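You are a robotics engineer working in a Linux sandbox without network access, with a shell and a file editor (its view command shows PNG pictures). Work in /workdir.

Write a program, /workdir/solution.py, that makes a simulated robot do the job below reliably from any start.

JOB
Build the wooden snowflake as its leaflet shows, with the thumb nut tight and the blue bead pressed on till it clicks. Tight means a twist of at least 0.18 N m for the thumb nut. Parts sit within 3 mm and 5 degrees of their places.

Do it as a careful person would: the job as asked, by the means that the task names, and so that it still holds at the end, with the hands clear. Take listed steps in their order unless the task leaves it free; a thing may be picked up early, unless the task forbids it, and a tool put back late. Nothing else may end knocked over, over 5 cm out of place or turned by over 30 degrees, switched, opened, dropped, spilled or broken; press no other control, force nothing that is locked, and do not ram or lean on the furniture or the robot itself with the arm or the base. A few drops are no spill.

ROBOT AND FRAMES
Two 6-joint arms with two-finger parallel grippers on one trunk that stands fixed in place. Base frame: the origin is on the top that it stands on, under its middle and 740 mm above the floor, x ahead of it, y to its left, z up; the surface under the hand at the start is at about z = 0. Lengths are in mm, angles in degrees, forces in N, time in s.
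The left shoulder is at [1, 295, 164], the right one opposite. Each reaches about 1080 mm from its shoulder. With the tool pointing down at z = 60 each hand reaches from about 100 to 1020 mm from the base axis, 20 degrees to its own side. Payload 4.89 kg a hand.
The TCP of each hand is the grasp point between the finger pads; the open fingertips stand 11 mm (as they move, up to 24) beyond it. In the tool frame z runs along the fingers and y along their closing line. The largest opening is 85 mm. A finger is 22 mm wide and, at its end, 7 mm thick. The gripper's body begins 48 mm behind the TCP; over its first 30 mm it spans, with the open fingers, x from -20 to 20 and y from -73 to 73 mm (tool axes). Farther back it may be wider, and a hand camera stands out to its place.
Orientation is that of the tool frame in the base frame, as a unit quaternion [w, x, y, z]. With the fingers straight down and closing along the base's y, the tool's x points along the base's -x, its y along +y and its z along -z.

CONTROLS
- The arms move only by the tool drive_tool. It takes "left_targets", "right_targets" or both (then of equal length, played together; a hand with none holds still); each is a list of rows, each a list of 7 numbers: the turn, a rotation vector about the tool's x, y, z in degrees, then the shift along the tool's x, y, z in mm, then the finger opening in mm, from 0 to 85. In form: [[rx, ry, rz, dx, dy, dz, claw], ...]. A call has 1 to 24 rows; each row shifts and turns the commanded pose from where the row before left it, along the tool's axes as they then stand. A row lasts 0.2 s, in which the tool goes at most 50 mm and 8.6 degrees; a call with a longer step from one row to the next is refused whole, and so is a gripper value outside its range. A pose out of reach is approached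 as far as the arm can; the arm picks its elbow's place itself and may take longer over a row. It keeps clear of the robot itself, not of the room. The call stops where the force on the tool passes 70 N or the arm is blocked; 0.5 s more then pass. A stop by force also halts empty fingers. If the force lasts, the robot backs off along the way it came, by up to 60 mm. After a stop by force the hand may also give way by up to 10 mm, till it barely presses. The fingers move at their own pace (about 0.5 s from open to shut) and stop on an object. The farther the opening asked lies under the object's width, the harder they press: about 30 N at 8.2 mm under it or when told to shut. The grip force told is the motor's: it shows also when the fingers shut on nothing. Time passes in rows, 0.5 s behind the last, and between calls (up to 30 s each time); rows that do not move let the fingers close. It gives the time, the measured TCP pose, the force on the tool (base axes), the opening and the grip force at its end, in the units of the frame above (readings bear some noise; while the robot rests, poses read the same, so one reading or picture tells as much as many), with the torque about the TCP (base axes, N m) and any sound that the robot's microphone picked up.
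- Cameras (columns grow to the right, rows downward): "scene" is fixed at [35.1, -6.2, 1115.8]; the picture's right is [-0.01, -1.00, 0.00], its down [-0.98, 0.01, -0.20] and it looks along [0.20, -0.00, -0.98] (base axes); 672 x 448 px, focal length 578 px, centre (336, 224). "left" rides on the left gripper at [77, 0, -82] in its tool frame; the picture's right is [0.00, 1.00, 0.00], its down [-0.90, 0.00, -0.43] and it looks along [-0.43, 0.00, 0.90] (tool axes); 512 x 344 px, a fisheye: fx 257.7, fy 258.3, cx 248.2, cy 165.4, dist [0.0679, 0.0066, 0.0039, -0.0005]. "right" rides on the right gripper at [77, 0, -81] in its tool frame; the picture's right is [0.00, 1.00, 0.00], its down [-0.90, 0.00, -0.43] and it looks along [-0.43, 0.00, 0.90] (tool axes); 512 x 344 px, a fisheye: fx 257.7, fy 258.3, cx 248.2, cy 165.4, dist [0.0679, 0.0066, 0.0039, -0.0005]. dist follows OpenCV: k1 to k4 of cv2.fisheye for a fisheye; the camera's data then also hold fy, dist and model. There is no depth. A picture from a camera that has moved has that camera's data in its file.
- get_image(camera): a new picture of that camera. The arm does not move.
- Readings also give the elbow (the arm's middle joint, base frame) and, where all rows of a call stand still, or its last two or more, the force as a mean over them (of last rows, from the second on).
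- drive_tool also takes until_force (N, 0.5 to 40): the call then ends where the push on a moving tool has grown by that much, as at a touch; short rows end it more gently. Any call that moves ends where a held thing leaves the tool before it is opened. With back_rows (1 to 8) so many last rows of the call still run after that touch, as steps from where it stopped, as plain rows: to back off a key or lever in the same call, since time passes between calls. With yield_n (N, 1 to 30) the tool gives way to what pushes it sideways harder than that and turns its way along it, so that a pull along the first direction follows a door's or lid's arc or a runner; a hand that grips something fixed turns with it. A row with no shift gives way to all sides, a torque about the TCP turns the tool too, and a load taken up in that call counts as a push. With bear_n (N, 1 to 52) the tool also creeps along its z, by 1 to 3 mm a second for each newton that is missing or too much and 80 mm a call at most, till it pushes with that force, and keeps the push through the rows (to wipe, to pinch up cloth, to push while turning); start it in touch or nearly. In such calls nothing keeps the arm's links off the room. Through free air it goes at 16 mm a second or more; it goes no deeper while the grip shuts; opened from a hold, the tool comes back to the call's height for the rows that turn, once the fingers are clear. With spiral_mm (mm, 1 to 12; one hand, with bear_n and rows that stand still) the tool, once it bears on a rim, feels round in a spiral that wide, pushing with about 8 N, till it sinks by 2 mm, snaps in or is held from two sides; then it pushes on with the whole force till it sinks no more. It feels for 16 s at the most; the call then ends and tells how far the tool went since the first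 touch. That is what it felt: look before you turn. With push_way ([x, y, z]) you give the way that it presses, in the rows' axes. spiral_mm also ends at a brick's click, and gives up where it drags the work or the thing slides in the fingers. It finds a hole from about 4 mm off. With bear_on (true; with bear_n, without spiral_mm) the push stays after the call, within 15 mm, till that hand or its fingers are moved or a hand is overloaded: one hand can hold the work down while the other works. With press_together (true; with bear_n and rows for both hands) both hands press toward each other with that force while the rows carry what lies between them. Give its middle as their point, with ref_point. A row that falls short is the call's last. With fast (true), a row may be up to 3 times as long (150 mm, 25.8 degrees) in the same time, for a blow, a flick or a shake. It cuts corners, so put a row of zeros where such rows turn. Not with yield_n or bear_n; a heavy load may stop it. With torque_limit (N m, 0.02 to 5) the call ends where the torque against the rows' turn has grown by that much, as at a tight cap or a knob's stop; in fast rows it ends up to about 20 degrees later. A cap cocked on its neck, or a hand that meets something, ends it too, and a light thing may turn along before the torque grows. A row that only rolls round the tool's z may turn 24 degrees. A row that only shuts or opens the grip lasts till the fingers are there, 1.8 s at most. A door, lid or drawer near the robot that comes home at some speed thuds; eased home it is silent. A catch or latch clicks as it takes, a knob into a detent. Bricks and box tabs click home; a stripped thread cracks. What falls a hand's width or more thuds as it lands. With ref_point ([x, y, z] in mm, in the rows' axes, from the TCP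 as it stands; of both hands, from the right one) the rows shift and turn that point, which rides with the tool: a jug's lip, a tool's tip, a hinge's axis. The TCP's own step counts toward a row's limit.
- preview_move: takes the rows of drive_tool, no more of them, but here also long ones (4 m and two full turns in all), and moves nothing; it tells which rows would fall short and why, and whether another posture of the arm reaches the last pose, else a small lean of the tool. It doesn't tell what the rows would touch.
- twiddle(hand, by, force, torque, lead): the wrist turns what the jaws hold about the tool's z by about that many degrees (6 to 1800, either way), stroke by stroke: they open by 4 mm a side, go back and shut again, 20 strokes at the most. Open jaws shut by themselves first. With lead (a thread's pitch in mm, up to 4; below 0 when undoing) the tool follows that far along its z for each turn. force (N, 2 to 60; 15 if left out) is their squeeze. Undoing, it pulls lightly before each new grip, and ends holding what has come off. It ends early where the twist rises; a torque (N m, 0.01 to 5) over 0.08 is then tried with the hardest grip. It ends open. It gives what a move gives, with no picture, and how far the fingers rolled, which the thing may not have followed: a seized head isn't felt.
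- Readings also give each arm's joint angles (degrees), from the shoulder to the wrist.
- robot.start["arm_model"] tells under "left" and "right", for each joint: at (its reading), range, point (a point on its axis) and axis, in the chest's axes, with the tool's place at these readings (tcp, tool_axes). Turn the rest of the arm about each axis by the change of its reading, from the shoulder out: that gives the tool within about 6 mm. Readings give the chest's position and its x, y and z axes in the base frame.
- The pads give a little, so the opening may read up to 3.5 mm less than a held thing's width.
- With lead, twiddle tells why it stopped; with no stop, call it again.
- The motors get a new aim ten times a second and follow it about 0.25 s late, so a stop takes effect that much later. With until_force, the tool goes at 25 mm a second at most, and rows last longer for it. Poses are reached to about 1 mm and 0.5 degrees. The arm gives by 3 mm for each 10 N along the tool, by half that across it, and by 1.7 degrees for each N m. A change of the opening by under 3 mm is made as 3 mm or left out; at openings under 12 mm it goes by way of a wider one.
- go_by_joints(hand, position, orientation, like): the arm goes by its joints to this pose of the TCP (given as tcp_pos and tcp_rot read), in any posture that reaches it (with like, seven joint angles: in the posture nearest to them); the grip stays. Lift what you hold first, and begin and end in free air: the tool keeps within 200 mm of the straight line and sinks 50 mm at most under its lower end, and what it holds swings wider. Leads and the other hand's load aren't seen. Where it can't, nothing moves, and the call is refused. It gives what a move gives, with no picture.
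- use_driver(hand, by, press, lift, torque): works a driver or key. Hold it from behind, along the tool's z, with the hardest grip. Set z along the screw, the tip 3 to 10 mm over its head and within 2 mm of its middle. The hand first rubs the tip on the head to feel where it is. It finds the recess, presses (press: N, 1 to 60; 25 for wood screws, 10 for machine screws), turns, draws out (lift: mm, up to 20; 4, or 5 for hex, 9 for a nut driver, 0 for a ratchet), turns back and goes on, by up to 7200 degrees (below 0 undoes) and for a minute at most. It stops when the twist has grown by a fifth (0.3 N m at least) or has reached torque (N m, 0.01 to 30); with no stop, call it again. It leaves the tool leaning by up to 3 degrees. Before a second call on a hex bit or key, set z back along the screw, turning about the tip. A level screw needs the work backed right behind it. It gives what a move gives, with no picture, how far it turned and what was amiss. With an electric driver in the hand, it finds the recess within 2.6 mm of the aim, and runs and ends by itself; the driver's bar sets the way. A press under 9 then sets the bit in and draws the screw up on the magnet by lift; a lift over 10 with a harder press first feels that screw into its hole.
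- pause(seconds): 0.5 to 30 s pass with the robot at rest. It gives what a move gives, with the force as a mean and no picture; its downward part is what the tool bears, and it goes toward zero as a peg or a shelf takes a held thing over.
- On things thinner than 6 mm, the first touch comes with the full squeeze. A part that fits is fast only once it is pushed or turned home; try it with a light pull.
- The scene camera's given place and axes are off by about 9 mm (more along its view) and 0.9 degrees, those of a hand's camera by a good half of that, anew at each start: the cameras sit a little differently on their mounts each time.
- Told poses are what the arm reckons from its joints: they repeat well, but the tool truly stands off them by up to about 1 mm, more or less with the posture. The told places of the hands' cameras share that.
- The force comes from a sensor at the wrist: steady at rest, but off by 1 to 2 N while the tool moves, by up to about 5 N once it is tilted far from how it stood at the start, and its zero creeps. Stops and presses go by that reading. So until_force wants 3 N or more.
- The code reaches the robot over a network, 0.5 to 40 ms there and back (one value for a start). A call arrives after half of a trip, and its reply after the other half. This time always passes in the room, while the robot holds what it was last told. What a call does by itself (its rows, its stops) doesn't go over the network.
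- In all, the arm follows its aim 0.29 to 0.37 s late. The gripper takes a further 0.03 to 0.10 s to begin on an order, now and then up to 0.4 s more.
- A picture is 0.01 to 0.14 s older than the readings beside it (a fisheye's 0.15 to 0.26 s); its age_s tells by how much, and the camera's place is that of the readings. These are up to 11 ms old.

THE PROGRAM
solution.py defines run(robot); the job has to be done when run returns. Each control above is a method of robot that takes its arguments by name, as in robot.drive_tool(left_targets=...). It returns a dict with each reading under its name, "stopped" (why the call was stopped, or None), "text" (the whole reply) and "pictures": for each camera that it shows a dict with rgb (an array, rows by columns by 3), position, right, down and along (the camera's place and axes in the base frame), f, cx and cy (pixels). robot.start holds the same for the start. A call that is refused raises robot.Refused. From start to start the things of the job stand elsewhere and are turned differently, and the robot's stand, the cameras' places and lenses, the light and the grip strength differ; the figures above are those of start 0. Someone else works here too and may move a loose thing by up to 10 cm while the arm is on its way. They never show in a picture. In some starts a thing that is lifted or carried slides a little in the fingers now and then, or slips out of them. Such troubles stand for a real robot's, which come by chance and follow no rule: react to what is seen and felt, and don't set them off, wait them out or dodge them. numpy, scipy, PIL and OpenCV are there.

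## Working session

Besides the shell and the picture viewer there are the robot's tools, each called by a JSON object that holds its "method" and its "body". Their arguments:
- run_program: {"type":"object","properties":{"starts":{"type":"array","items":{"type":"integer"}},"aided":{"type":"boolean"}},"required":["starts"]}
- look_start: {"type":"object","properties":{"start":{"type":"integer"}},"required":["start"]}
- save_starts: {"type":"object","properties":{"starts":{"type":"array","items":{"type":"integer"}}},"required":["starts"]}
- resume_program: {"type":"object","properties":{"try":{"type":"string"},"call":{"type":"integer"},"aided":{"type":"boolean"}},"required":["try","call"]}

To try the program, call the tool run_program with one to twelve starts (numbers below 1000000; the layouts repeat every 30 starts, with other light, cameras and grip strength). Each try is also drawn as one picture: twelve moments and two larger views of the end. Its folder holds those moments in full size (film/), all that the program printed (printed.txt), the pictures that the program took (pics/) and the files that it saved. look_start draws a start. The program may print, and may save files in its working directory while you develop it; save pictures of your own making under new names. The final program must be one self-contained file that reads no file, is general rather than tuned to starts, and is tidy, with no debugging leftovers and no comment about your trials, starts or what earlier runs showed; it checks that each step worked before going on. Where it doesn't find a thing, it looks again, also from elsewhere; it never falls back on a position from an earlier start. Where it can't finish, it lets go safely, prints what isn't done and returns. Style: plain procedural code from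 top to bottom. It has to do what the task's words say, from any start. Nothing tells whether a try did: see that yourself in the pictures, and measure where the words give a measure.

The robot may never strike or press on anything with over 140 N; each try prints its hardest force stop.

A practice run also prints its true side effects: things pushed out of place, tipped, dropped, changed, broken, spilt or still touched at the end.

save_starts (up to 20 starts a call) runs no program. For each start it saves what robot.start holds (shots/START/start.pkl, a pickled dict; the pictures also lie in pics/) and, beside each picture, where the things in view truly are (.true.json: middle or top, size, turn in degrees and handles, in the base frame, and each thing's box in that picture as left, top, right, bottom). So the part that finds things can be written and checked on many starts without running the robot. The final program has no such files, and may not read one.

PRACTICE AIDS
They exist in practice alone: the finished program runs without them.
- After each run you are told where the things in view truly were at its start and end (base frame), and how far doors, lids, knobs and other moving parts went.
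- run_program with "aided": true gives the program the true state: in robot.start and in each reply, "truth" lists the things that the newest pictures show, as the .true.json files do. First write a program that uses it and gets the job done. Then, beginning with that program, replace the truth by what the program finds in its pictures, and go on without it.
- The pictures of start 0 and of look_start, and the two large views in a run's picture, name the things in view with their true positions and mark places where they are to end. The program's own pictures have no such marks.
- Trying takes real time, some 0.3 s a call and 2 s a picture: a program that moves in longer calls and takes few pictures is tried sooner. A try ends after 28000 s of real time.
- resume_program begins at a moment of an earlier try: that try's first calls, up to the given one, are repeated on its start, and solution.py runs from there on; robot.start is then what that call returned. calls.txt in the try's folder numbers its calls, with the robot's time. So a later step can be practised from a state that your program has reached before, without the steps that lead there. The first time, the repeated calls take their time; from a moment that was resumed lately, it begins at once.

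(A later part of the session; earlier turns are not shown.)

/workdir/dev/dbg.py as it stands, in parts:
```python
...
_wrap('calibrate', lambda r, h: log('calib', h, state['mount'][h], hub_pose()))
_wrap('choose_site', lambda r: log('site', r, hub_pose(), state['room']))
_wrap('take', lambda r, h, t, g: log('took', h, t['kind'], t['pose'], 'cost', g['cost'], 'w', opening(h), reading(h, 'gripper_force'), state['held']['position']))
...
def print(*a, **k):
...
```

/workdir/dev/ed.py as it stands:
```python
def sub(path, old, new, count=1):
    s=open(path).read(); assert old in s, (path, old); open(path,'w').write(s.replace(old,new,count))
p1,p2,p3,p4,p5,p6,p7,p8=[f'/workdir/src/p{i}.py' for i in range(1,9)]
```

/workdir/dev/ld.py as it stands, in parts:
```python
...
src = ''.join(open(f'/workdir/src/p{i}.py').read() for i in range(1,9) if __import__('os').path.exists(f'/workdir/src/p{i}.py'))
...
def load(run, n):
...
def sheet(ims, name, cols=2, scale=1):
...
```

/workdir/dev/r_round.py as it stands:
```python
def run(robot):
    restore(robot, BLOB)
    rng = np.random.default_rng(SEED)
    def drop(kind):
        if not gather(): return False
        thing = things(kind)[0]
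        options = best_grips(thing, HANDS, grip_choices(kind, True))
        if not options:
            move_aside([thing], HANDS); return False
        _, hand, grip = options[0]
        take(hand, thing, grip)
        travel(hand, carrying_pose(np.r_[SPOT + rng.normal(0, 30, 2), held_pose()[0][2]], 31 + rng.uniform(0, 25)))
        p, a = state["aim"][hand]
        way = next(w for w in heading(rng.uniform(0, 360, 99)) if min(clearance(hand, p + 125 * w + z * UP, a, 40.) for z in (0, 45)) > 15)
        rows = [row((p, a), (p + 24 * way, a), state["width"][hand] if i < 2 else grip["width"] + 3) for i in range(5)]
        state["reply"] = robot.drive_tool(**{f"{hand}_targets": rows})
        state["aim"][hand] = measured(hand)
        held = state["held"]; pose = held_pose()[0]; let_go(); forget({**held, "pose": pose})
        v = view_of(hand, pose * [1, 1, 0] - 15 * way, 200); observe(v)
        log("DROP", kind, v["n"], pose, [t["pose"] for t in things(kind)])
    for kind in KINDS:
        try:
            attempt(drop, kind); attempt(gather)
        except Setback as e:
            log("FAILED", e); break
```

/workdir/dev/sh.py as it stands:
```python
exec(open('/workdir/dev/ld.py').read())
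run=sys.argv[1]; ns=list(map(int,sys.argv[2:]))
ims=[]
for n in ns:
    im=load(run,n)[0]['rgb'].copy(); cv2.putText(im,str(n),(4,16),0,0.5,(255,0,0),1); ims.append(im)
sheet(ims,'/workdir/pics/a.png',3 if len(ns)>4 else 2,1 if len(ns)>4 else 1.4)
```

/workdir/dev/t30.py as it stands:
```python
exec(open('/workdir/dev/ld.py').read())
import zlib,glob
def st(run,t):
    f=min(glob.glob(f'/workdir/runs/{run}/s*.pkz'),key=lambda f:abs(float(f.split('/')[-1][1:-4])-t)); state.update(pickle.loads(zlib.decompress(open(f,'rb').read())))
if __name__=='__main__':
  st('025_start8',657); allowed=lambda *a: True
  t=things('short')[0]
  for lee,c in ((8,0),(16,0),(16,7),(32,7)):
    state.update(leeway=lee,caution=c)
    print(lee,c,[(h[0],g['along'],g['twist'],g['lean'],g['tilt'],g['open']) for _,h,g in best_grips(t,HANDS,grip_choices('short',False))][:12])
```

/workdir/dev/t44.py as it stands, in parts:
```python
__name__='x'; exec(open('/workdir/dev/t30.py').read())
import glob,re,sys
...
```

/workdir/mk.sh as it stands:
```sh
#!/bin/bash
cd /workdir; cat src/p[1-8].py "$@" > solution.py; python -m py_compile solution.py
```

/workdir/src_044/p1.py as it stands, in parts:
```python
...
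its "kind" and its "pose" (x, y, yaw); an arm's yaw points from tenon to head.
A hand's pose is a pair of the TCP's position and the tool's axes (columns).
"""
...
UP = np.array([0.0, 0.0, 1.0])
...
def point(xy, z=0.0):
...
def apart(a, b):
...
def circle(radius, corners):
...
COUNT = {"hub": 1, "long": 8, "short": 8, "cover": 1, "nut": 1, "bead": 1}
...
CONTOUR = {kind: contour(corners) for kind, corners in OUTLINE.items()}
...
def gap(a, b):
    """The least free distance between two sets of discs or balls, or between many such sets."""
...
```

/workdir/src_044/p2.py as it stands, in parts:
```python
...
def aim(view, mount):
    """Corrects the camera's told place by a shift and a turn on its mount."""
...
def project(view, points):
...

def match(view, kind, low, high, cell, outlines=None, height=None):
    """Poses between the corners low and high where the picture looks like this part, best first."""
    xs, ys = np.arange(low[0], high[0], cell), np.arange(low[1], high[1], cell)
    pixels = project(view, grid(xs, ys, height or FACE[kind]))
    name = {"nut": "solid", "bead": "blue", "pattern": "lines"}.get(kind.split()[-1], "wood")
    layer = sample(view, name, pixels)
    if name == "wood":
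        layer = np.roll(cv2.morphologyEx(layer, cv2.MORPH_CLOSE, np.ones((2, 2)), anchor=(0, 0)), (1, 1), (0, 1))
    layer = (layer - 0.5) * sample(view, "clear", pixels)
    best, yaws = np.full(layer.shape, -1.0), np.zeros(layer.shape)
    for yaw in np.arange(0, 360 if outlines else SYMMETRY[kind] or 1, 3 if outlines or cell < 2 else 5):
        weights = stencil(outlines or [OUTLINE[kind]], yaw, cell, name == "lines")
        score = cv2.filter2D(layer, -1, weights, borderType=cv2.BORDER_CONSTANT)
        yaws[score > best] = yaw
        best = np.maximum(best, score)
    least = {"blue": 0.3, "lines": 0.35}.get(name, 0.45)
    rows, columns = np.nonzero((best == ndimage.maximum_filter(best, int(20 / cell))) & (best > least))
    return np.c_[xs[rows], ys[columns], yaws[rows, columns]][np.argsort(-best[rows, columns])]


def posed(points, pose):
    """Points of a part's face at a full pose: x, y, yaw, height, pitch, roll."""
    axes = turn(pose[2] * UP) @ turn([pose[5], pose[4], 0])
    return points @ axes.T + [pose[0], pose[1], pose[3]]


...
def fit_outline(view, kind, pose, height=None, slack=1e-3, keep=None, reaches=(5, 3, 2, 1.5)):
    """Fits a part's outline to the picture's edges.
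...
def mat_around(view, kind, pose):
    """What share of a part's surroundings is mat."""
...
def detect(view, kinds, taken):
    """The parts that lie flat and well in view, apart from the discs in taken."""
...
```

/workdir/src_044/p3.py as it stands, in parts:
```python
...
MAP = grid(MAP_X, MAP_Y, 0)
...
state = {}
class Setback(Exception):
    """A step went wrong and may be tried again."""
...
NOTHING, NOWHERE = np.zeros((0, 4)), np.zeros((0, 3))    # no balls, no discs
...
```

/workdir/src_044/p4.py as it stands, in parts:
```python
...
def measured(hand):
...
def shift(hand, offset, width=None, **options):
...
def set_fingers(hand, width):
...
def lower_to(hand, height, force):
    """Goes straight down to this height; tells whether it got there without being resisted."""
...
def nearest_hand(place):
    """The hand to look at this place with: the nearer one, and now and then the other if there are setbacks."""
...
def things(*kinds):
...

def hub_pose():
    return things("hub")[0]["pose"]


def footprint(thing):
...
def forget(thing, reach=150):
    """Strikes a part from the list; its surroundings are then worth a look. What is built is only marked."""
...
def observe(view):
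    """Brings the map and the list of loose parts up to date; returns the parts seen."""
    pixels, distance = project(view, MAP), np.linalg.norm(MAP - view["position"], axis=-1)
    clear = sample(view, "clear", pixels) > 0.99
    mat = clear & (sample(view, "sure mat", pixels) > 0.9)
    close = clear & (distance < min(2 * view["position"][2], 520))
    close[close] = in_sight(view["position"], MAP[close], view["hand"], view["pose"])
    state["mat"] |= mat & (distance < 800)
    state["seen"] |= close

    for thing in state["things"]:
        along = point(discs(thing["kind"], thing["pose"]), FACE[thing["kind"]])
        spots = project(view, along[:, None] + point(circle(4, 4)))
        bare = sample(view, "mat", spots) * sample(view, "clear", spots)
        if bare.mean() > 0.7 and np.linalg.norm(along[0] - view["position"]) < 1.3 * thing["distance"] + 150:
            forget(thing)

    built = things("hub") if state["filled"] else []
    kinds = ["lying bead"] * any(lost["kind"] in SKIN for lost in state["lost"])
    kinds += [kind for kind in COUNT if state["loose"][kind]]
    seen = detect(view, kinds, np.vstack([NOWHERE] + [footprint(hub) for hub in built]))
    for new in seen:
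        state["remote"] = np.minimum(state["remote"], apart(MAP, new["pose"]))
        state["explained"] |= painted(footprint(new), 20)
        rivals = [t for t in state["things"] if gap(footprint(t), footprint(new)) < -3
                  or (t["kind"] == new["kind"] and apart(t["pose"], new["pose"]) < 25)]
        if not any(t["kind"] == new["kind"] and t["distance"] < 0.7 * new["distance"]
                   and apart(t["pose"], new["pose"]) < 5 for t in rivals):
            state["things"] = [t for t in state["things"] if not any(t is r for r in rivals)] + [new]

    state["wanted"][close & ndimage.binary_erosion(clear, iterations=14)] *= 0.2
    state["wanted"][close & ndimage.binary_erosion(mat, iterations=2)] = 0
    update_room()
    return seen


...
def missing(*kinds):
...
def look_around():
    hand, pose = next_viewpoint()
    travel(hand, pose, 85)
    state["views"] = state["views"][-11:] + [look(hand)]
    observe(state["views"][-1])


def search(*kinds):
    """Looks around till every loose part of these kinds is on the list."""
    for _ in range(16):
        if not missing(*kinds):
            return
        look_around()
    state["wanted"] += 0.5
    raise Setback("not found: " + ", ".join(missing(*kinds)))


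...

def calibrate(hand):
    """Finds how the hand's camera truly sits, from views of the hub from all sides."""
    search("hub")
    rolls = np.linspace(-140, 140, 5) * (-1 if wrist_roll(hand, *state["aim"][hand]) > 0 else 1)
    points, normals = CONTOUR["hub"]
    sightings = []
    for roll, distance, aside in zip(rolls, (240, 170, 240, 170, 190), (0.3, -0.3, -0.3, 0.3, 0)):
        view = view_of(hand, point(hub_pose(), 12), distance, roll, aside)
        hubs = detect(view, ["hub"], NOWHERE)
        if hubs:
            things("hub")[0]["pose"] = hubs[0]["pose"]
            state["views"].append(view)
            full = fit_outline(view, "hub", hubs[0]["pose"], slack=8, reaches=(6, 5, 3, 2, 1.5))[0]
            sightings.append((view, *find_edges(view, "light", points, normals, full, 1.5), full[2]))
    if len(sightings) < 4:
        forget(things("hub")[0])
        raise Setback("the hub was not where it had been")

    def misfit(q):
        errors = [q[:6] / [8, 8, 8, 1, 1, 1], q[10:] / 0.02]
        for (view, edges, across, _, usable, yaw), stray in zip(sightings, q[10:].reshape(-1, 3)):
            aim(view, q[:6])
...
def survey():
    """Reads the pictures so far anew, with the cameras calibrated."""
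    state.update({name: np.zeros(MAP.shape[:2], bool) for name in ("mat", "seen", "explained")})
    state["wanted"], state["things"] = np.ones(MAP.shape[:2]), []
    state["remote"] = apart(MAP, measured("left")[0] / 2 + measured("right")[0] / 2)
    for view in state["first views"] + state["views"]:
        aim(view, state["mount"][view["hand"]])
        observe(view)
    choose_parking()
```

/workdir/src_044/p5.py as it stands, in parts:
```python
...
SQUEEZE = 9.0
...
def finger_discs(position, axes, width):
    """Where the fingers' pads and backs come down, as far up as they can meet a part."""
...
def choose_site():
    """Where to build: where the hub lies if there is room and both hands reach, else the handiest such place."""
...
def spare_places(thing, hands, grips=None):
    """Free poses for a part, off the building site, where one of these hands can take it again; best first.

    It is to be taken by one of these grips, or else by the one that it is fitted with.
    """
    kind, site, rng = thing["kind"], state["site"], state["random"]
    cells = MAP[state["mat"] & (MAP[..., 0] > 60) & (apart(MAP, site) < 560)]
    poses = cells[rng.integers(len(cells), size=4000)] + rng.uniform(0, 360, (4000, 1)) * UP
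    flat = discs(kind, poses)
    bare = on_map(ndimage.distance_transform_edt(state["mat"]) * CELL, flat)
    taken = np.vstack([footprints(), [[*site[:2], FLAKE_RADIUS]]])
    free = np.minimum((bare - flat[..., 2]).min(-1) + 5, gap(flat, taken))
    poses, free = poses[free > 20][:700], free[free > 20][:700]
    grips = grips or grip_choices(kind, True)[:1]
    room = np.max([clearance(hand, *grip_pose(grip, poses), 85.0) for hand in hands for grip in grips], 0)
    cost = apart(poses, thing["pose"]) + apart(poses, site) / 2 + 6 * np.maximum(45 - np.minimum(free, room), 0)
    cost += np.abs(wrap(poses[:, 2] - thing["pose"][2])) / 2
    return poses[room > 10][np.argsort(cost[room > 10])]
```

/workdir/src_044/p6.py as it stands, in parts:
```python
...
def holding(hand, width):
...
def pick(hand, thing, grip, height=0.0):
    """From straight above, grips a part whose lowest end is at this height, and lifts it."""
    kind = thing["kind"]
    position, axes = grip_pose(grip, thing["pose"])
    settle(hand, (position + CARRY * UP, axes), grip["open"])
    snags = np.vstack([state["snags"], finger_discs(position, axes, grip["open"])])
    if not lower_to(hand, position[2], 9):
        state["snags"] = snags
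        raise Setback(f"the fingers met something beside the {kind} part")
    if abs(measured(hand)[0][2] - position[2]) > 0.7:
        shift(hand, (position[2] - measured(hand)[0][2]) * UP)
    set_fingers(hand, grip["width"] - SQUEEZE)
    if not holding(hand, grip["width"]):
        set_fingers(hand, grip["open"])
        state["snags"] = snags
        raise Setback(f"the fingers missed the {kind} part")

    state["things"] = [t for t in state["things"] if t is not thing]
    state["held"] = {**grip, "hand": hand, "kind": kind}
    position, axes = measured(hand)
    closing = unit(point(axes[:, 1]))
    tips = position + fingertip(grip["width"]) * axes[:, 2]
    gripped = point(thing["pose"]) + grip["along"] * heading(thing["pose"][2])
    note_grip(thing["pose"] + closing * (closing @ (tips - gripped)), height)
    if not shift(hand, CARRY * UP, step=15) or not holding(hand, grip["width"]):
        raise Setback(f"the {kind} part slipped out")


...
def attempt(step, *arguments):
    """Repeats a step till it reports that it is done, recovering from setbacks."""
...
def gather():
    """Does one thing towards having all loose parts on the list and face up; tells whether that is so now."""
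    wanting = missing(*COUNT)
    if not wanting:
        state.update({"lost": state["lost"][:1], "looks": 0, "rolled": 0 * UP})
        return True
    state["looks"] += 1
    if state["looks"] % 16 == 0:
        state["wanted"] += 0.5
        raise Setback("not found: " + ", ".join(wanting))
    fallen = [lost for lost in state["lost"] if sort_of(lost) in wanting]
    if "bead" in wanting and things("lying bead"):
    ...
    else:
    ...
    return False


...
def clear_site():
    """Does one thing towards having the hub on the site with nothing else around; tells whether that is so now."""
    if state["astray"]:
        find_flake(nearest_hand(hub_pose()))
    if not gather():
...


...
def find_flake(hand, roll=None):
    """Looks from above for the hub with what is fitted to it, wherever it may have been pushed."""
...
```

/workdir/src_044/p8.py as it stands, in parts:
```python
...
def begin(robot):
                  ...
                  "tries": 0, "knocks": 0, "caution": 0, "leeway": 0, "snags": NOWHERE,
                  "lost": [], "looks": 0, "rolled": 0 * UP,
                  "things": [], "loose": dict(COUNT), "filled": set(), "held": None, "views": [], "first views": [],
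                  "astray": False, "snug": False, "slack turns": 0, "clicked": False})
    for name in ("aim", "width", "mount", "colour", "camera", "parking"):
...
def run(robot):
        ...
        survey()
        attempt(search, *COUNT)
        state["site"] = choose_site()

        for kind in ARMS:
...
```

View /workdir/pics/a.png

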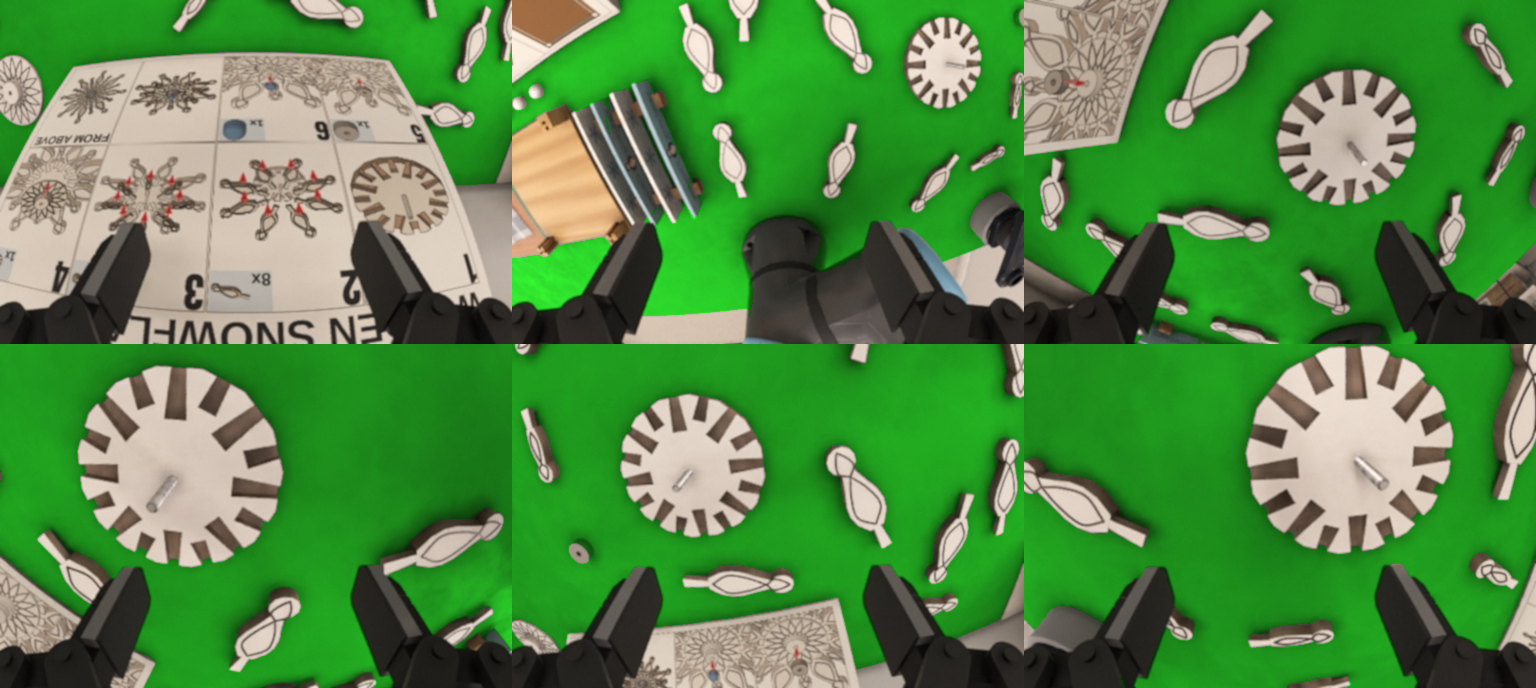

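```bash
cd /workdir && cat > dev/t45.py <<'EOF'
__name__='x'; exec(open('/workdir/dev/t30.py').read())
import inspect
s=src[src.index('def match('):src.index('def posed(')].replace('    least = ','    SC.append(best.max())\n    least = ')
SC=[]; exec(s)
ims=[]
for n in (5,6,7,8,9,10,12,13,14,15,16):
    v,p=load('044_start51',n)
    h=np.array([310,121,82.])
    ms=match(v,'hub',h-200,h+200,2.0)
    print(n,SC[-1],ms, [t['pose'] for t in detect(v,['hub'],NOWHERE)])
    if len(ms):
        d=np.linalg.norm(point(ms[0])-v['position']); reach=np.clip(900/d,2.2,5)
        print('   ',round(mat_around(v,'hub',ms[0]),2),fit_outline(v,'hub',ms[0],slack=3,reaches=(reach,reach,2.5,2,1.5)))
    im=np.repeat((v['wood']*255).astype(np.uint8)[...,None],3,2).copy()
    for q in project(v,posed(CONTOUR['hub'][0],[310,121,82,12,0,0])).round().astype(int): cv2.circle(im,tuple(q),0,(255,0,0))
    ims.append(im)
sheet(ims[:6],'pics/a.png',3)
EOF
python dev/t45.py
```

```text
5 0.4982839822769165 [[318. 107.  35.]] [array([318.22, 106.17,  36.85])]
    0.85 (array([321.1 , 116.58,  37.11,  26.32,  -0.42,  -0.61]), np.float64(1.0), np.float64(0.9920212765957447))
6 0.45824316143989563 [[306. 117.  35.]] [array([307.19, 115.04,  37.04])]
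    0.95 (array([314.34, 112.63,  37.15,  27.09,  -0.03,  -0.85]), np.float64(1.0), np.float64(1.0))
7 0.40453392267227173 [] []
8 0.43096688389778137 [] []
9 0.4061790406703949 [] []
10 0.42030569911003113 [] []
12 0.4582853317260742 [[314. 115.  35.]] [array([315.49, 116.64,  37.01])]
    0.98 (array([319.05, 123.28,  37.13,  27.5 ,  -0.84,  -0.21]), np.float64(1.0), np.float64(1.0))
13 0.40565603971481323 [] []
14 0.43355193734169006 [] []
15 0.43052908778190613 [] []
16 0.4336557984352112 [] []
```

View /workdir/pics/a.png

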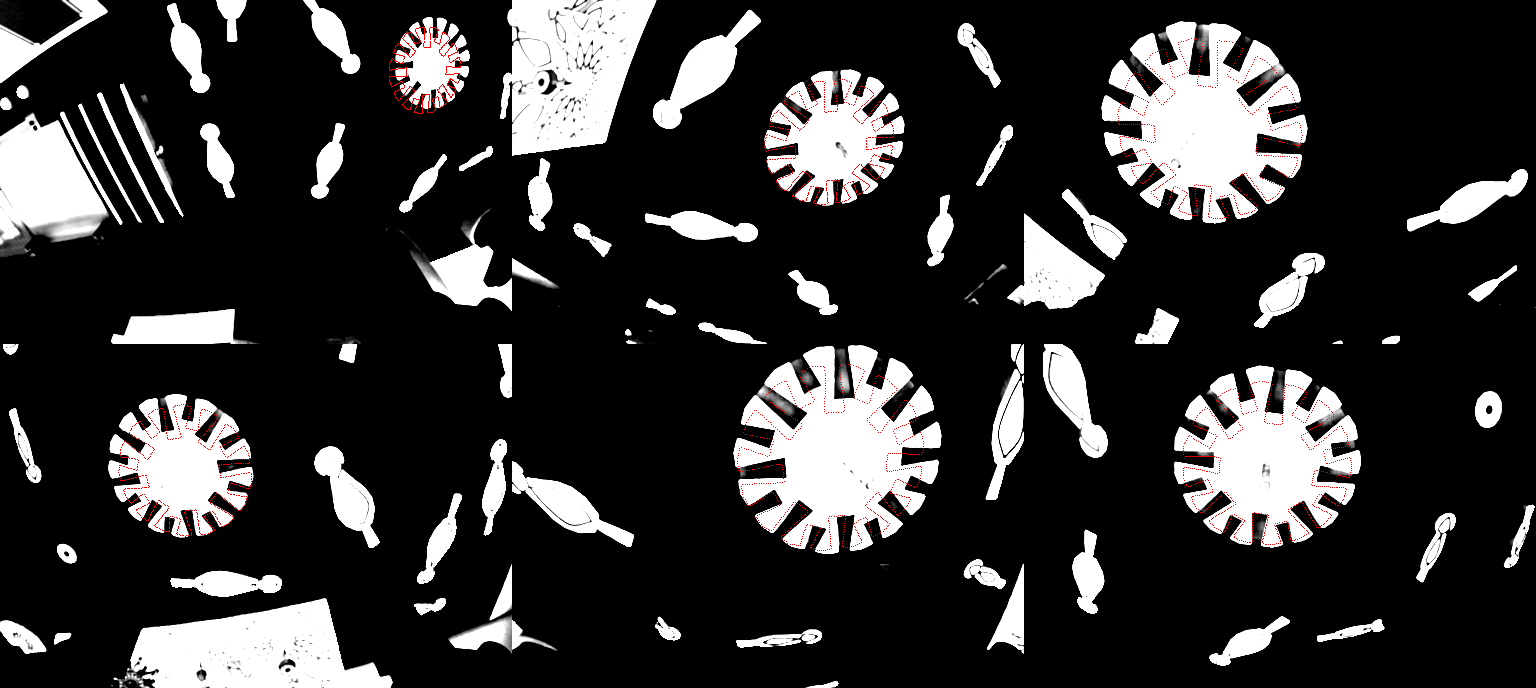

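```bash
cd /workdir && cat runs/0{25,36,44}_*/log.txt | grep " calib " | sed 's/.*calib [a-z]* \[//; s/\].*//' | python -c "
import sys,numpy as np
a=np.array([[float(x) for x in l.split()] for l in sys.stdin]); print(len(a)); np.set_printoptions(precision=2,suppress=True)
print(a.mean(0),a.std(0),a.min(0),a.max(0),sep='\n'); print(np.sort(a[:,2]))"; grep -v "^\[[0-9]*\] *\(plan\|fit\)" runs/044_start44/log.txt | cut -c1-220 | sed -n '1,110p'
```

```text
70
[ 0.49  0.5  -0.04 -0.1   0.09  0.05]
[3.58 3.29 5.64 0.33 0.31 0.32]
[ -7.1   -8.83 -12.04  -1.    -0.83  -0.84]
[ 9.06  8.3  13.64  0.82  0.94  0.76]
[-12.04 -10.15  -9.23  -7.55  -7.41  -7.18  -7.    -6.88  -6.82  -5.67
  -5.58  -5.11  -5.1   -5.02  -4.69  -4.59  -4.55  -4.44  -4.42  -4.36
  -4.25  -4.17  -4.05  -3.39  -2.97  -2.81  -2.7   -2.63  -2.44  -2.1
  -1.2   -0.94  -0.82  -0.24  -0.04   0.06   0.1    0.29   0.53   0.71
   0.76   0.86   1.     1.32   1.37   1.41   1.61   1.93   2.15   2.73
   3.04   3.53   3.92   4.65   4.86   5.25   5.33   5.47   5.98   6.75
   6.94   7.15   7.19   8.15   8.36   8.42   9.28  11.41  13.38  13.64]
[0] obs 1 left [395. -56. 364.] seen llllsssscb list bcllllssss
[0] obs 2 right [ 319. -399.  359.] seen lssssscnb list bcllllnsssss
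[9] obs 3 left [548. 190. 291.] seen lll list bcllllllnsssss
[15] obs 4 left [176.  56. 307.] seen hlllsss list bchlllllllnssssssss
[38]   strays 0.19 0.2
[38] calib left [-0.4  -1.46  6.75 -0.01 -0.14 -0.28] [362.04  24.85  -1.09]
[66]   strays 0.25 0.22
[66] calib right [ 2.75  1.89  2.73 -0.41  0.07 -0.02] [362.49  23.72  -1.15]
[66] obs 1 left [396. -56. 357.] seen llllsssscb list bcllllssss
[66] obs 2 right [ 322. -396.  357.] seen lssssscnb list bcllllnsssss
[66] obs 3 left [548. 193. 285.] seen lll list bcllllllnsssss
[66] obs 4 left [177.  55. 300.] seen hlllsssc list bchlllllllnssssssss
[66] obs 5 left [448. -24. 225.] seen hllls list bchlllllllnssssssss
[66] obs 6 left [292.  23. 161.] seen h list bchlllllllnssssssss
[66] obs 7 left [336. 116. 224.] seen hllls list bchlllllllnssssssss
[66] obs 8 left [329.  84. 161.] seen hls list bchlllllllnssssssss
[66] obs 9 left [422.  25. 185.] seen hlc list bchlllllllnssssssss
[66] obs 10 right [430.  87. 230.] seen hllsc list bchlllllllnssssssss
[66] obs 11 right [348. -40. 166.] seen hllss list bchlllllllnssssssss
[66] obs 12 right [270.  23. 230.] seen hll list bchlllllllnssssssss
[66] obs 13 right [299.   3. 166.] seen hs list bchlllllllnssssssss
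[66] obs 14 right [376.  76. 191.] seen hls list bchlllllllnssssssss
[86] obs 15 right [ 370. -278.  313.] seen sssssn list bchlllllllnssssssss
[97] obs 16 left [455. 407. 273.] seen ll list bchllllllllnssssssss
[97] site [362.67  23.73  -1.17] [362.67  23.73  -1.17] {'back': 742.5, 'right': -587.5, 'leaflets': [(507.5, -1302.5, -582.5), (547.5, -212.5, 237.5), (542.5, 522.5, 1097.5)], 'clutter': array([[1000.  , 1000.  , 1000. 
       [1000.  , 1000.  , 1000.  , ...,  448.66,  452.64,  456.63],
       [1000.  , 1000.  , 1000.  , ...,  445.64,  449.63,  453.61],
       ...,
       [1000.  , 1000.  , 1000.  , ...,  508.32,  511.33,  514.35],
       [1000.  , 1000.  , 1000.  , ...,  512.3 ,  515.32,  518.33],
       [1000.  , 1000.  , 1000.  , ...,  516.29,  519.3 ,  522.32]], dtype=float32)}
[106] obs 17 left [ 352. -141.  168.] seen lsc list bchllllllllnssssssss
[115] took left cover [ 406.24 -141.49   -0.  ] cost 0 w 31.6 43.4 [-0.02 -0.14 29.8 ]
[126] put [125.   110.   344.77]
[129] obs 18 left [317. 229. 178.] seen ll list bchllllllllnssssssss
[137] !! fit_arm: the fingers missed the long part
[144] obs 19 left [234.  18. 178.] seen ls list bchllllllllnssssssss
[153] took left long [180.63  13.74 183.65] cost 0 w 35.7 43.9 [-6.02 -0.09 24.5 ]
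[166] put [225.   185.    67.78]
[169] obs 20 left [483.  -6. 178.] seen hll list bchllllllllnssssssss
[179] took left long [478.47  46.89 274.07] cost 0 w 35.7 44.1 [-6.14  0.06 24.7 ]
[184]   drive left [411.9 285.3  35.5] [-0.3 -0.8  1. ] ["stopped in row 9 (left hand): the force on the tool changed by as much as was asked; the commanded pose now lies on the row's line, as far along as the tool got"]
[186] put [410.   280.   257.59]
[190] obs 21 left [399. 162. 177.] seen  list bchlllllllnssssssss
[193] obs 22 left [406. 151. 214.] seen lll list bchlllllllnssssssss
[193] !! fit_arm: the long part is not where it was
[204] obs 23 right [423. 144. 219.] seen ll list bchlllllllnssssssss
[214] obs 24 right [318. 231. 215.] seen ll list bchlllllllnssssssss
[214] FACES [23, 24] [363.64 180.8    0.  ] [(412, 280, -100, 8, 30), (372, 272, 144, 12, 14), (476, 216, 80, 12, 12)]
[226] picked right [413.85 280.   -98.5 ] {'along': -5.8, 'twist': 0, 'lean': 0, 'open': 49.5} [-5.8   0.   30.77] 36.5
[238] put [345.   260.   107.66]
[242] obs 25 right [ 212. -137.  180.] seen sss list bchllllllllnssssssss
[250]   drive right [278.5 -89.2  56.8] [-1.5 -0.2 -0.2] ['stopped in row 3 (right hand): the held thing left the tool; the commanded pose is now the measured one']
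[250] !! fit_arm: the short part slipped out
[256] obs 26 right [ 282. -165.  218.] seen hss list bchllllllllnssssssss
[262] obs 27 right [ 214. -132.  183.] seen ssn list bchllllllllnssssssss
[271] took right short [ 258.06 -104.36   34.64] cost 40 w 15.7 34.1 [-0.18  0.14 26.2 ]
[277] put [ 325.   -185.      0.59]
[282] obs 28 right [467. 164. 181.] seen ll list bchlllllllnssssssss
[290] took right long [477.87 215.93  81.04] cost 0 w 35.7 44.4 [-5.    0.06 24.5 ]
[293] hub 29 [362.38  23.78  -1.12]
[293] obs 29 right [361.  67. 132.] seen l list bchllllllnssssssss
[295]   lineup 0.0 [-0.37 -0.04] 0.1
[301] SEATED right 4
[303] obs 31 right [473.  16. 230.] seen l list bchllllllnssssssss
[308] obs 32 right [ 566. -200.  318.] seen sb list bchllllllnssssssss
[313] obs 33 right [ 205. -209.  287.] seen ssssssn list bchllllllnssssssss
[320] obs 34 left [539. 530. 334.] seen  list bchllllllnssssssss
[325] obs 35 left [356. 225. 256.] seen lllll list bchllllllnssssssss
[329] obs 36 left [460. 426. 347.] seen lll list bchllllllnssssssss
[335] obs 37 left [170. -27. 324.] seen ssssssn list bchllllllnssssssss
[340] obs 38 left [235. 131. 286.] seen lllc list bchllllllnssssssss
[351] obs 39 left [142. 760. 334.] seen  list bchllllllnssssssss
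[357] obs 40 left [597. 560. 288.] seen ll list bchllllllnssssssss
[366] obs 41 right [ 482. -368.  269.] seen sb list bchllllllnssssssss
[369] obs 42 right [ 442. -198.  345.] seen ssb list bchllllllnssssssss
[376] obs 43 right [238. -26. 317.] seen llsc list bchllllllnssssssss
[385] obs 44 right [ 549. -321.  271.] seen s list bchllllllnssssssss
[394] obs 45 left [495. 144. 271.] seen ll list bchllllllnssssssss
[394] !! fit_arm: not found: long
[400] obs 46 left [ 302. -116.  364.] seen sssssssnb list bchllllllnssssssss
[405] obs 47 left [471. 343. 357.] seen lll list bchllllllnssssssss
[410] obs 48 left [377.   8. 277.] seen lllc list bchllllllnssssssss
[418] obs 49 right [ 238. -456.  365.] seen sssssnb list bchllllllnssssssss
[423] obs 50 right [ 434. -423.  283.] seen ssb list bchllllllnssssssss
[430] obs 51 left [125. 583. 307.] seen l list bchllllllnssssssss
[436] obs 52 left [570. 414. 318.] seen l list bchllllllnssssssss
[442] obs 53 left [162. -57. 296.] seen lsc list bchllllllnssssssss
[448] obs 54 left [562. 631. 346.] seen ll list bchllllllnssssssss
[454] obs 55 left [233. 234. 316.] seen ll list bchllllllnssssssss
[457] obs 56 left [222.  46. 372.] seen llllc list bchllllllnssssssss
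[469] obs 57 right [ 288. -129.  295.] seen ss list bchllllllnssssssss
[476] obs 58 right [464. -88. 278.] seen b list bchllllllnssssssss
[480] obs 59 right [ 248. -197.  267.] seen ssssb list bchllllllnssssssss
[488] obs 60 left [560. 829. 321.] seen l list bchllllllnssssssss
[488] !! fit_arm: not found: long
[496] obs 61 left [196. 344. 352.] seen llllc list bchllllllnssssssss
[502] obs 62 right [ 373. -407.  384.] seen sssssssnb list bchllllllnssssssss
[512] obs 63 left [521. 457. 351.] seen ll list bchllllllnssssssss
[518] obs 64 left [244. -44. 351.] seen llsscn list bchllllllnssssssss
[522] obs 65 left [507.  86. 362.] seen lllss list bchllllllnssssssss
[528] obs 66 left [320. 510. 228.] seen l list bchllllllnssssssss
[535] obs 67 left [616.  15. 277.] seen  list bchllllllnssssssss
[546] obs 68 right [ 232. -450.  249.] seen s list bchllllllnssssssss
[550] obs 69 right [ 503. -481.  268.] seen sb list bchllllllnssssssss
[554] obs 70 right [ 552. -265.  350.] seen sb list bchllllllnssssssss
[564] obs 71 left [329. 320. 257.] seen llc list bchllllllnssssssss
[571] obs 72 left [382. 517. 296.] seen ll list bchllllllnssssssss
[578] obs 73 left [265.  21. 291.] seen ssc list bchllllllnssssssss
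[584] obs 74 left [312. 660. 349.] seen ll list bchllllllnssssssss
```

```bash
cd /workdir && python dev/sh.py 044_start44 18 21 22 23 24 35 && python - <<'EOF'
import pickle,numpy as np
np.set_printoptions(precision=1,suppress=True)
for n in (18,19,20,21,22,23,25,28):
    p=pickle.load(open(f'/workdir/runs/044_start44/v{n}.pkl','rb'))
    print(n,[(t['pose'].round().tolist(),int(t['distance'])) for t in p['things'] if t['kind']=='long'])
EOF
```

```text
18 [([523.0, 446.0, 165.0], 382), ([559.0, 318.0, 182.0], 375), ([478.0, 216.0, 81.0], 364), ([359.0, 195.0, 139.0], 300), ([181.0, 14.0, 184.0], 280), ([298.0, 384.0, 170.0], 315), ([100.0, 271.0, 147.0], 468), ([478.0, 47.0, 274.0], 282)]
19 [([523.0, 446.0, 165.0], 382), ([478.0, 216.0, 81.0], 364), ([181.0, 14.0, 184.0], 280), ([298.0, 384.0, 170.0], 315), ([100.0, 271.0, 147.0], 468), ([478.0, 47.0, 274.0], 282), ([358.0, 197.0, 139.0], 185), ([559.0, 319.0, 182.0], 313)]
20 [([523.0, 446.0, 165.0], 382), ([478.0, 216.0, 81.0], 364), ([298.0, 384.0, 170.0], 315), ([100.0, 271.0, 147.0], 468), ([478.0, 47.0, 274.0], 282), ([358.0, 197.0, 139.0], 185), ([559.0, 319.0, 182.0], 313), ([226.0, 185.0, 67.0], 400)]
21 [([523.0, 446.0, 165.0], 382), ([298.0, 384.0, 170.0], 315), ([100.0, 271.0, 147.0], 468), ([358.0, 197.0, 139.0], 185), ([559.0, 319.0, 182.0], 313), ([226.0, 185.0, 67.0], 400), ([478.0, 217.0, 81.0], 284), ([410.0, 279.0, -103.0], 400)]
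22 [([523.0, 446.0, 165.0], 382), ([298.0, 384.0, 170.0], 315), ([100.0, 271.0, 147.0], 468), ([559.0, 319.0, 182.0], 313), ([226.0, 185.0, 67.0], 400), ([478.0, 217.0, 81.0], 284), ([410.0, 279.0, -103.0], 400)]
23 [([523.0, 446.0, 165.0], 382), ([298.0, 384.0, 170.0], 315), ([100.0, 271.0, 147.0], 468), ([559.0, 319.0, 182.0], 313), ([477.0, 217.0, 81.0], 235), ([414.0, 287.0, 261.0], 252), ([226.0, 185.0, 68.0], 281)]
25 [([523.0, 446.0, 165.0], 382), ([298.0, 384.0, 170.0], 315), ([100.0, 271.0, 147.0], 468), ([226.0, 185.0, 68.0], 281), ([414.0, 286.0, 260.0], 259), ([560.0, 318.0, 182.0], 335), ([478.0, 216.0, 81.0], 268), ([346.0, 260.0, 108.0], 400)]
28 [([523.0, 446.0, 165.0], 382), ([298.0, 384.0, 170.0], 315), ([100.0, 271.0, 147.0], 468), ([226.0, 185.0, 68.0], 281), ([414.0, 286.0, 260.0], 259), ([560.0, 318.0, 182.0], 335), ([478.0, 216.0, 81.0], 268), ([346.0, 260.0, 108.0], 400)]
```

View /workdir/pics/a.png

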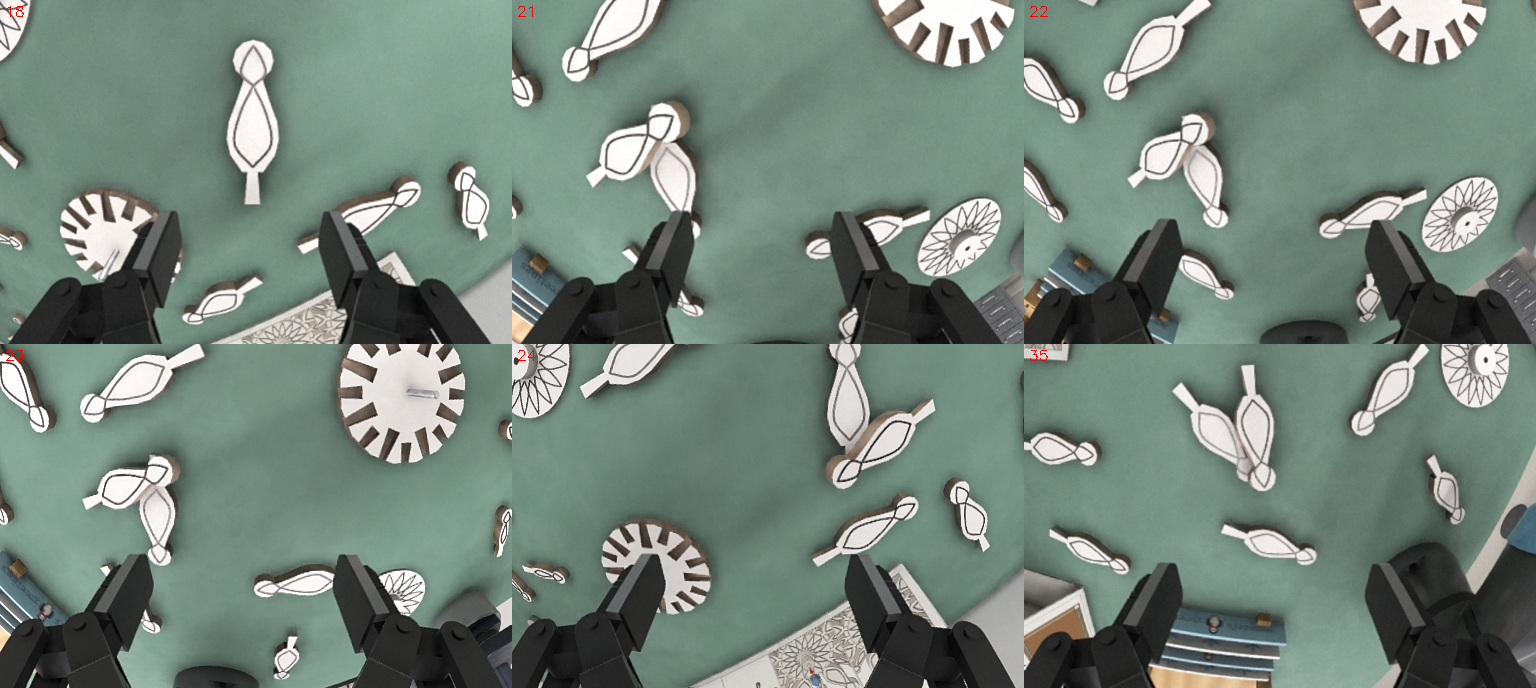

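```bash
cd /workdir && cat > /tmp/e.py <<'EOF'
exec(open('/workdir/dev/ed.py').read())
# calibration
sub(p4,'''def calibrate(hand):
    """Finds how the hand's camera truly sits, from views of the hub from all sides."""
    search("hub")
''','''def sight_hub(view):
    """Lists the hub if it is in the picture of a camera that may sit far off along its line of sight."""
    for depth in (0, 10, -10, 20, -20):
        aim(view, np.array([0, 0, depth, 0, 0, 0]))
        for hub in detect(view, ["hub"], NOWHERE):
            state["things"] = [t for t in state["things"] if t["kind"] != "hub"] + [hub]
            return True
    return False


def calibrate(hand):
    """Finds how the hand's camera truly sits, from views of the hub from all sides."""
    if not things("hub") and not any(sight_hub(look_around()) for _ in range(16)):
        state["wanted"] += 0.5
        raise Setback("not found: hub")
''')
sub(p4,'''        hubs = detect(view, ["hub"], NOWHERE)
        if hubs:
            things("hub")[0]["pose"] = hubs[0]["pose"]
            state["views"].append(view)
            full = fit_outline(view, "hub", hubs[0]["pose"], slack=8, reaches=(6, 5, 3, 2, 1.5))[0]
''','''        if sight_hub(view):
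            state["views"].append(view)
            full = fit_outline(view, "hub", hub_pose(), slack=8, reaches=(6, 5, 3, 2, 1.5))[0]
''')
sub(p4,'''    observe(state["views"][-1])


def search(*kinds):
    """Looks around till every loose part of these kinds is on the list."""
    for _ in range(16):
        if not missing(*kinds):
            return
        look_around()
    state["wanted"] += 0.5
    raise Setback("not found: " + ", ".join(missing(*kinds)))
''','''    observe(state["views"][-1])
    return state["views"][-1]
''')
sub(p8,'attempt(search, *COUNT)','attempt(gather)')
sub(p4,'''    for view in state["first views"] + state["views"]:
        aim(view, state["mount"][view["hand"]])
        observe(view)
''','''    for view in state["first views"] + state["views"]:
        aim(view, state["mount"][view["hand"]])
        observe(view)
    state["lost"] = []
''')
# bare layer
sub(p4,'''    state["mat"] |= mat & (distance < 800)
''','''    state["bare"] = (state["bare"] & ~close) | (mat & (distance < 800))    # mat, when last seen
    state["mat"] |= state["bare"]
''')
sub(p4,'for name in ("mat", "seen", "explained")','for name in ("bare", "mat", "seen", "explained")')
sub(p5,'''    cells = MAP[state["mat"] & (MAP[..., 0] > 60)''','''    cells = MAP[state["bare"] & (MAP[..., 0] > 60)''')
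sub(p5,'''distance_transform_edt(state["mat"])''','''distance_transform_edt(state["bare"])''')
# displaced rivals
sub(p4,'''            state["things"] = [t for t in state["things"] if not any(t is r for r in rivals)] + [new]
''','''            state["things"] = [t for t in state["things"] if not any(t is r for r in rivals)] + [new]
            for rival in rivals:
                if apart(rival["pose"], new["pose"]) > 25:
                    forget(rival)
''')
sub(p6,'''        state.update({"lost": state["lost"][:1], "looks": 0, "rolled": 0 * UP})''','''        state.update({"looks": 0, "rolled": 0 * UP})''')
# a missed part is looked for
sub(p6,'''    snags = np.vstack([state["snags"], finger_discs(position, axes, grip["open"])])
    if not lower_to(hand, position[2], 9):
        state["snags"] = snags
        raise Setback(f"the fingers met something beside the {kind} part")
    if abs(measured(hand)[0][2] - position[2]) > 0.7:
        shift(hand, (position[2] - measured(hand)[0][2]) * UP)
    set_fingers(hand, grip["width"] - SQUEEZE)
    if not holding(hand, grip["width"]):
        set_fingers(hand, grip["open"])
        state["snags"] = snags
        raise Setback(f"the fingers missed the {kind} part")

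    state["things"] = [t for t in state["things"] if t is not thing]
''','''    arrived = lower_to(hand, position[2], 9)
    if arrived:
        if abs(measured(hand)[0][2] - position[2]) > 0.7:
            shift(hand, (position[2] - measured(hand)[0][2]) * UP)
        set_fingers(hand, grip["width"] - SQUEEZE)
    if not arrived or not holding(hand, grip["width"]):
        set_fingers(hand, grip["open"])
        state["snags"] = np.vstack([state["snags"], finger_discs(position, axes, grip["open"])])
        forget(thing)
        raise Setback(f"the fingers {'missed' if arrived else 'met something beside'} the {kind} part")

    state["things"] = [t for t in state["things"] if t["kind"] != kind or apart(t["pose"], thing["pose"]) > 12]
''')
EOF
python /tmp/e.py; grep -n "search\|missing(" src/p*.py; for s in 43 46 47 48; do echo == $s; grep -B7 "!! .*\(did not drop\|does not go\|hub is not\)" runs/044_start$s/log.txt | cut -c1-200; done
```

```text
src/p2.py:32:    """A hand camera's picture with its geometry and the layers that the searches use."""
src/p4.py:46:        state["clicked"] |= bool(re.search("heard:.*(click|snap)", reply["text"]))
src/p4.py:48:        state["knocks"] += bool(re.search("passed its limit|was blocked", reply["stopped"] or ""))
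src/p4.py:112:    return not re.search(r"short: row [\d, ]*[78]", state["robot"].preview_move(**{f"{hand}_targets": rows})["text"])
src/p4.py:355:def missing(*kinds):
src/p6.py:223:        if not missing(kind) or (kind == "bead" and things("lying bead")):
src/p6.py:237:    wanting = missing(*COUNT)
== 43
[251]   fit 28 long d [0.19 0.22] -0.47 z -0.38 [-0.25 -0.01] vis 0.9 fit 0.98 62
[251]   fit 28 hub d [0.38 0.11] 0.03 z 0.0 [ 0. -0.] vis 0.33 fit 1.0 702
[251] hub 28 [ 375.58 -125.59   38.82]
[251] obs 28 left [ 343. -154.  136.] seen  list bchllllllnssssssss
[254]   lineup 0.9 [0.37 0.11] 0.24
[256]   drive left [ 306.5 -181.8   28.4] [-0.5 -0.3  0.3] ["stopped in row 5 (left hand): the force on the tool changed by as much as was asked; the commanded pose now lies on the row's line, as far 
[256]   fit 29 long d [0.49 0.31] 0.24 z 0.0 [ 0. -0.] vis 0.65 fit 0.92 20
[256] !! fit_arm: the arm did not drop into its pocket
== 46
[276]   fit 32 long d [0.36 0.56] -1.18 z -0.46 [-0.12 -0.02] vis 0.88 fit 1.0 64
[276]   fit 32 hub d [0.39 0.27] 0.07 z -0.0 [-0.  0.] vis 0.35 fit 1.0 602
[276] hub 32 [343.77 -25.68  30.51]
[276] obs 32 left [367. -72. 129.] seen b list bchllllnssssssss
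[278]   lineup 0.8 [0.38 0.02] 0.17
[280]   drive left [ 388.7 -103.2   29.6] [ 0.  -0.5  0. ] ["stopped in row 5 (left hand): the force on the tool changed by as much as was asked; the commanded pose now lies on the row's line, as far 
[281]   fit 33 long d [ 1.07 -0.71] -4.69 z 0.0 [ 0. -0.] vis 0.65 fit 1.0 20
[281] !! fit_arm: the arm did not drop into its pocket
== 47
[816]   sink 51.7 [-0.5  -2.34] right 70.5 31.2 [251.8 -78.1  81.3] [0.6 0.1 0.5] -0.05 [-1.1 -0.9  0.5]
[817]   drive right [251.9 -78.1  81.3] [ 0.3 -0.1  1.1] ["stopped in row 3 (right hand): the force on the tool changed by as much as was asked; the commanded pose now lies on the row's line, as far a
[817]   sink 51.7 [-0.4  -2.34] right 70.5 31.2 [251.9 -78.1  81.3] [ 0.3 -0.1  1.1] -0.04 [-0.9 -1.1  0.8]
[821]   drive right [253.9 -77.2  81.2] [-0.2  1.   1.3] ["stopped in row 3 (right hand): the force on the tool changed by as much as was asked; the commanded pose now lies on the row's line, as far a
[821]   sink 51.6 [ 1.6  -1.44] right 70.7 31.2 [253.9 -77.2  81.2] [-0.2  1.   1.3] -0.03 [-0.8 -1.   0.7]
[822]   drive right [254.  -77.1  81.1] [0.  1.1 1.7] ["stopped in row 3 (right hand): the force on the tool changed by as much as was asked; the commanded pose now lies on the row's line, as far alon
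[822]   sink 51.5 [ 1.7  -1.34] right 70.7 31.2 [254.  -77.1  81.1] [0.  1.1 1.7] -0.02 [-1.1 -1.   0.7]
[822] !! thread_on: the cover does not go over the stud
== 48
[514]   fit 58 long d [0.85 0.43] 0.85 z -0.35 [-0.16 -0.1 ] vis 0.89 fit 1.0 62
[514]   fit 58 hub d [-0.16  0.39] -0.18 z -0.0 [ 0. -0.] vis 0.41 fit 1.0 402
[514] hub 58 [257.5  -16.26  38.86]
[514] obs 58 right [232.  21. 127.] seen  list bchnssssssss
[516]   lineup 0.8 [0.09 0.05] -0.32
[518]   drive right [203.   52.5  33. ] [0.  0.7 1.3] ["stopped in row 5 (right hand): the force on the tool changed by as much as was asked; the commanded pose now lies on the row's line, as far alon
[519]   fit 59 long d [1.27 1.04] 6.57 z 0.0 [ 0. -0.] vis 0.65 fit 1.0 20
[519] !! fit_arm: the arm did not drop into its pocket
--
[1206]   stroke True True left 55.9 39.1 [259.3 -18.8  57.1] [-0.8 -0.6 -0.1] -0.02 [ 0.7  0.2 -0.5]
[1214] obs 110 right [ 463. -141.  172.] seen b list bh
[1221] took right bead [ 424.19 -110.37   -4.64] cost 0 w 17.7 29.3 [ 0.64 -0.62 26.1 ]
[1221] plan right 3 [[424.0, -110.0, 56.0], [271.0, 9.0, 79.0], [217.0, -4.0, 84.0]]
[1225]   bead 111 [-0.5 -0.2] (0.8443315, 0.569699644550923)
[1225]   fit 111 flake d [3.59 2.65] -1.27 z 0.0 [0. 0.] vis 0.51 fit 0.19 714
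[1225]   fit 111 hub d [-0.36 -0.88] 1.52 z -0.0 [-0. -0.] vis 0.72 fit 0.09 80
[1225] !! thread_on: the hub is not where it was
```

```bash
cd /workdir && cat > /tmp/e.py <<'EOF'
exec(open('/workdir/dev/ed.py').read())
import re
for p in (p4,p5,p6,p7,p8):
    s=open(p).read(); open(p,'w').write(s.replace('things("hub")[0]','the_hub()'))
sub(p4,'''def hub_pose():
    return the_hub()["pose"]
''','''def the_hub():
    if not things("hub"):
        raise Setback("the hub is not on the list")
    return things("hub")[0]


def hub_pose():
    return the_hub()["pose"]
''')
sub(p4,'''        rivals = [t for t in state["things"] if gap(footprint(t), footprint(new)) < -3
''','''        rivals = [t for t in state["things"] if gap(footprint(t), footprint(new)) < (-10 if t["kind"] == "hub" else -3)
''')
sub(p4,'''        observe(view)
    state["lost"] = []
''','''        observe(view)
''')
sub(p4,'''    state["wanted"], state["things"] = np.ones(MAP.shape[:2]), []''','''    state.update({"wanted": np.ones(MAP.shape[:2]), "things": [], "lost": []})''')
sub(p8,'''                  "lost": [], "looks": 0, "rolled": 0 * UP,
                  "things": [], "loose": dict(COUNT), "filled": set(), "held": None, "views": [], "first views": [],
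''','''                  "loose": dict(COUNT), "filled": set(), "held": None, "looks": 0, "rolled": 0 * UP,
                  "views": [], "first views": [],
''')
sub(p6,'''    if state["astray"]:
        find_flake(nearest_hand(hub_pose()))''','''    if state["astray"] and things("hub"):
        find_flake(nearest_hand(hub_pose()))''')
sub(p8,'''        state["site"] = choose_site()
''','''        state["site"] = choose_site()
''')
EOF
python /tmp/e.py; grep -n "the_hub()" src/p*.py | wc -l; ./mk.sh dev/dbg.py; awk 'length>120{print FILENAME": "FNR}' src/p*.py; sed -i "s/_wrap('choose_site', lambda r: log('site', r, hub_pose(), state\['room'\]))/_wrap('choose_site', lambda r: log('site', r, hub_pose(), {k: v for k, v in state['room'].items() if k != 'clutter'}))/" dev/dbg.py; ./mk.sh dev/dbg.py
```

```text
11
```

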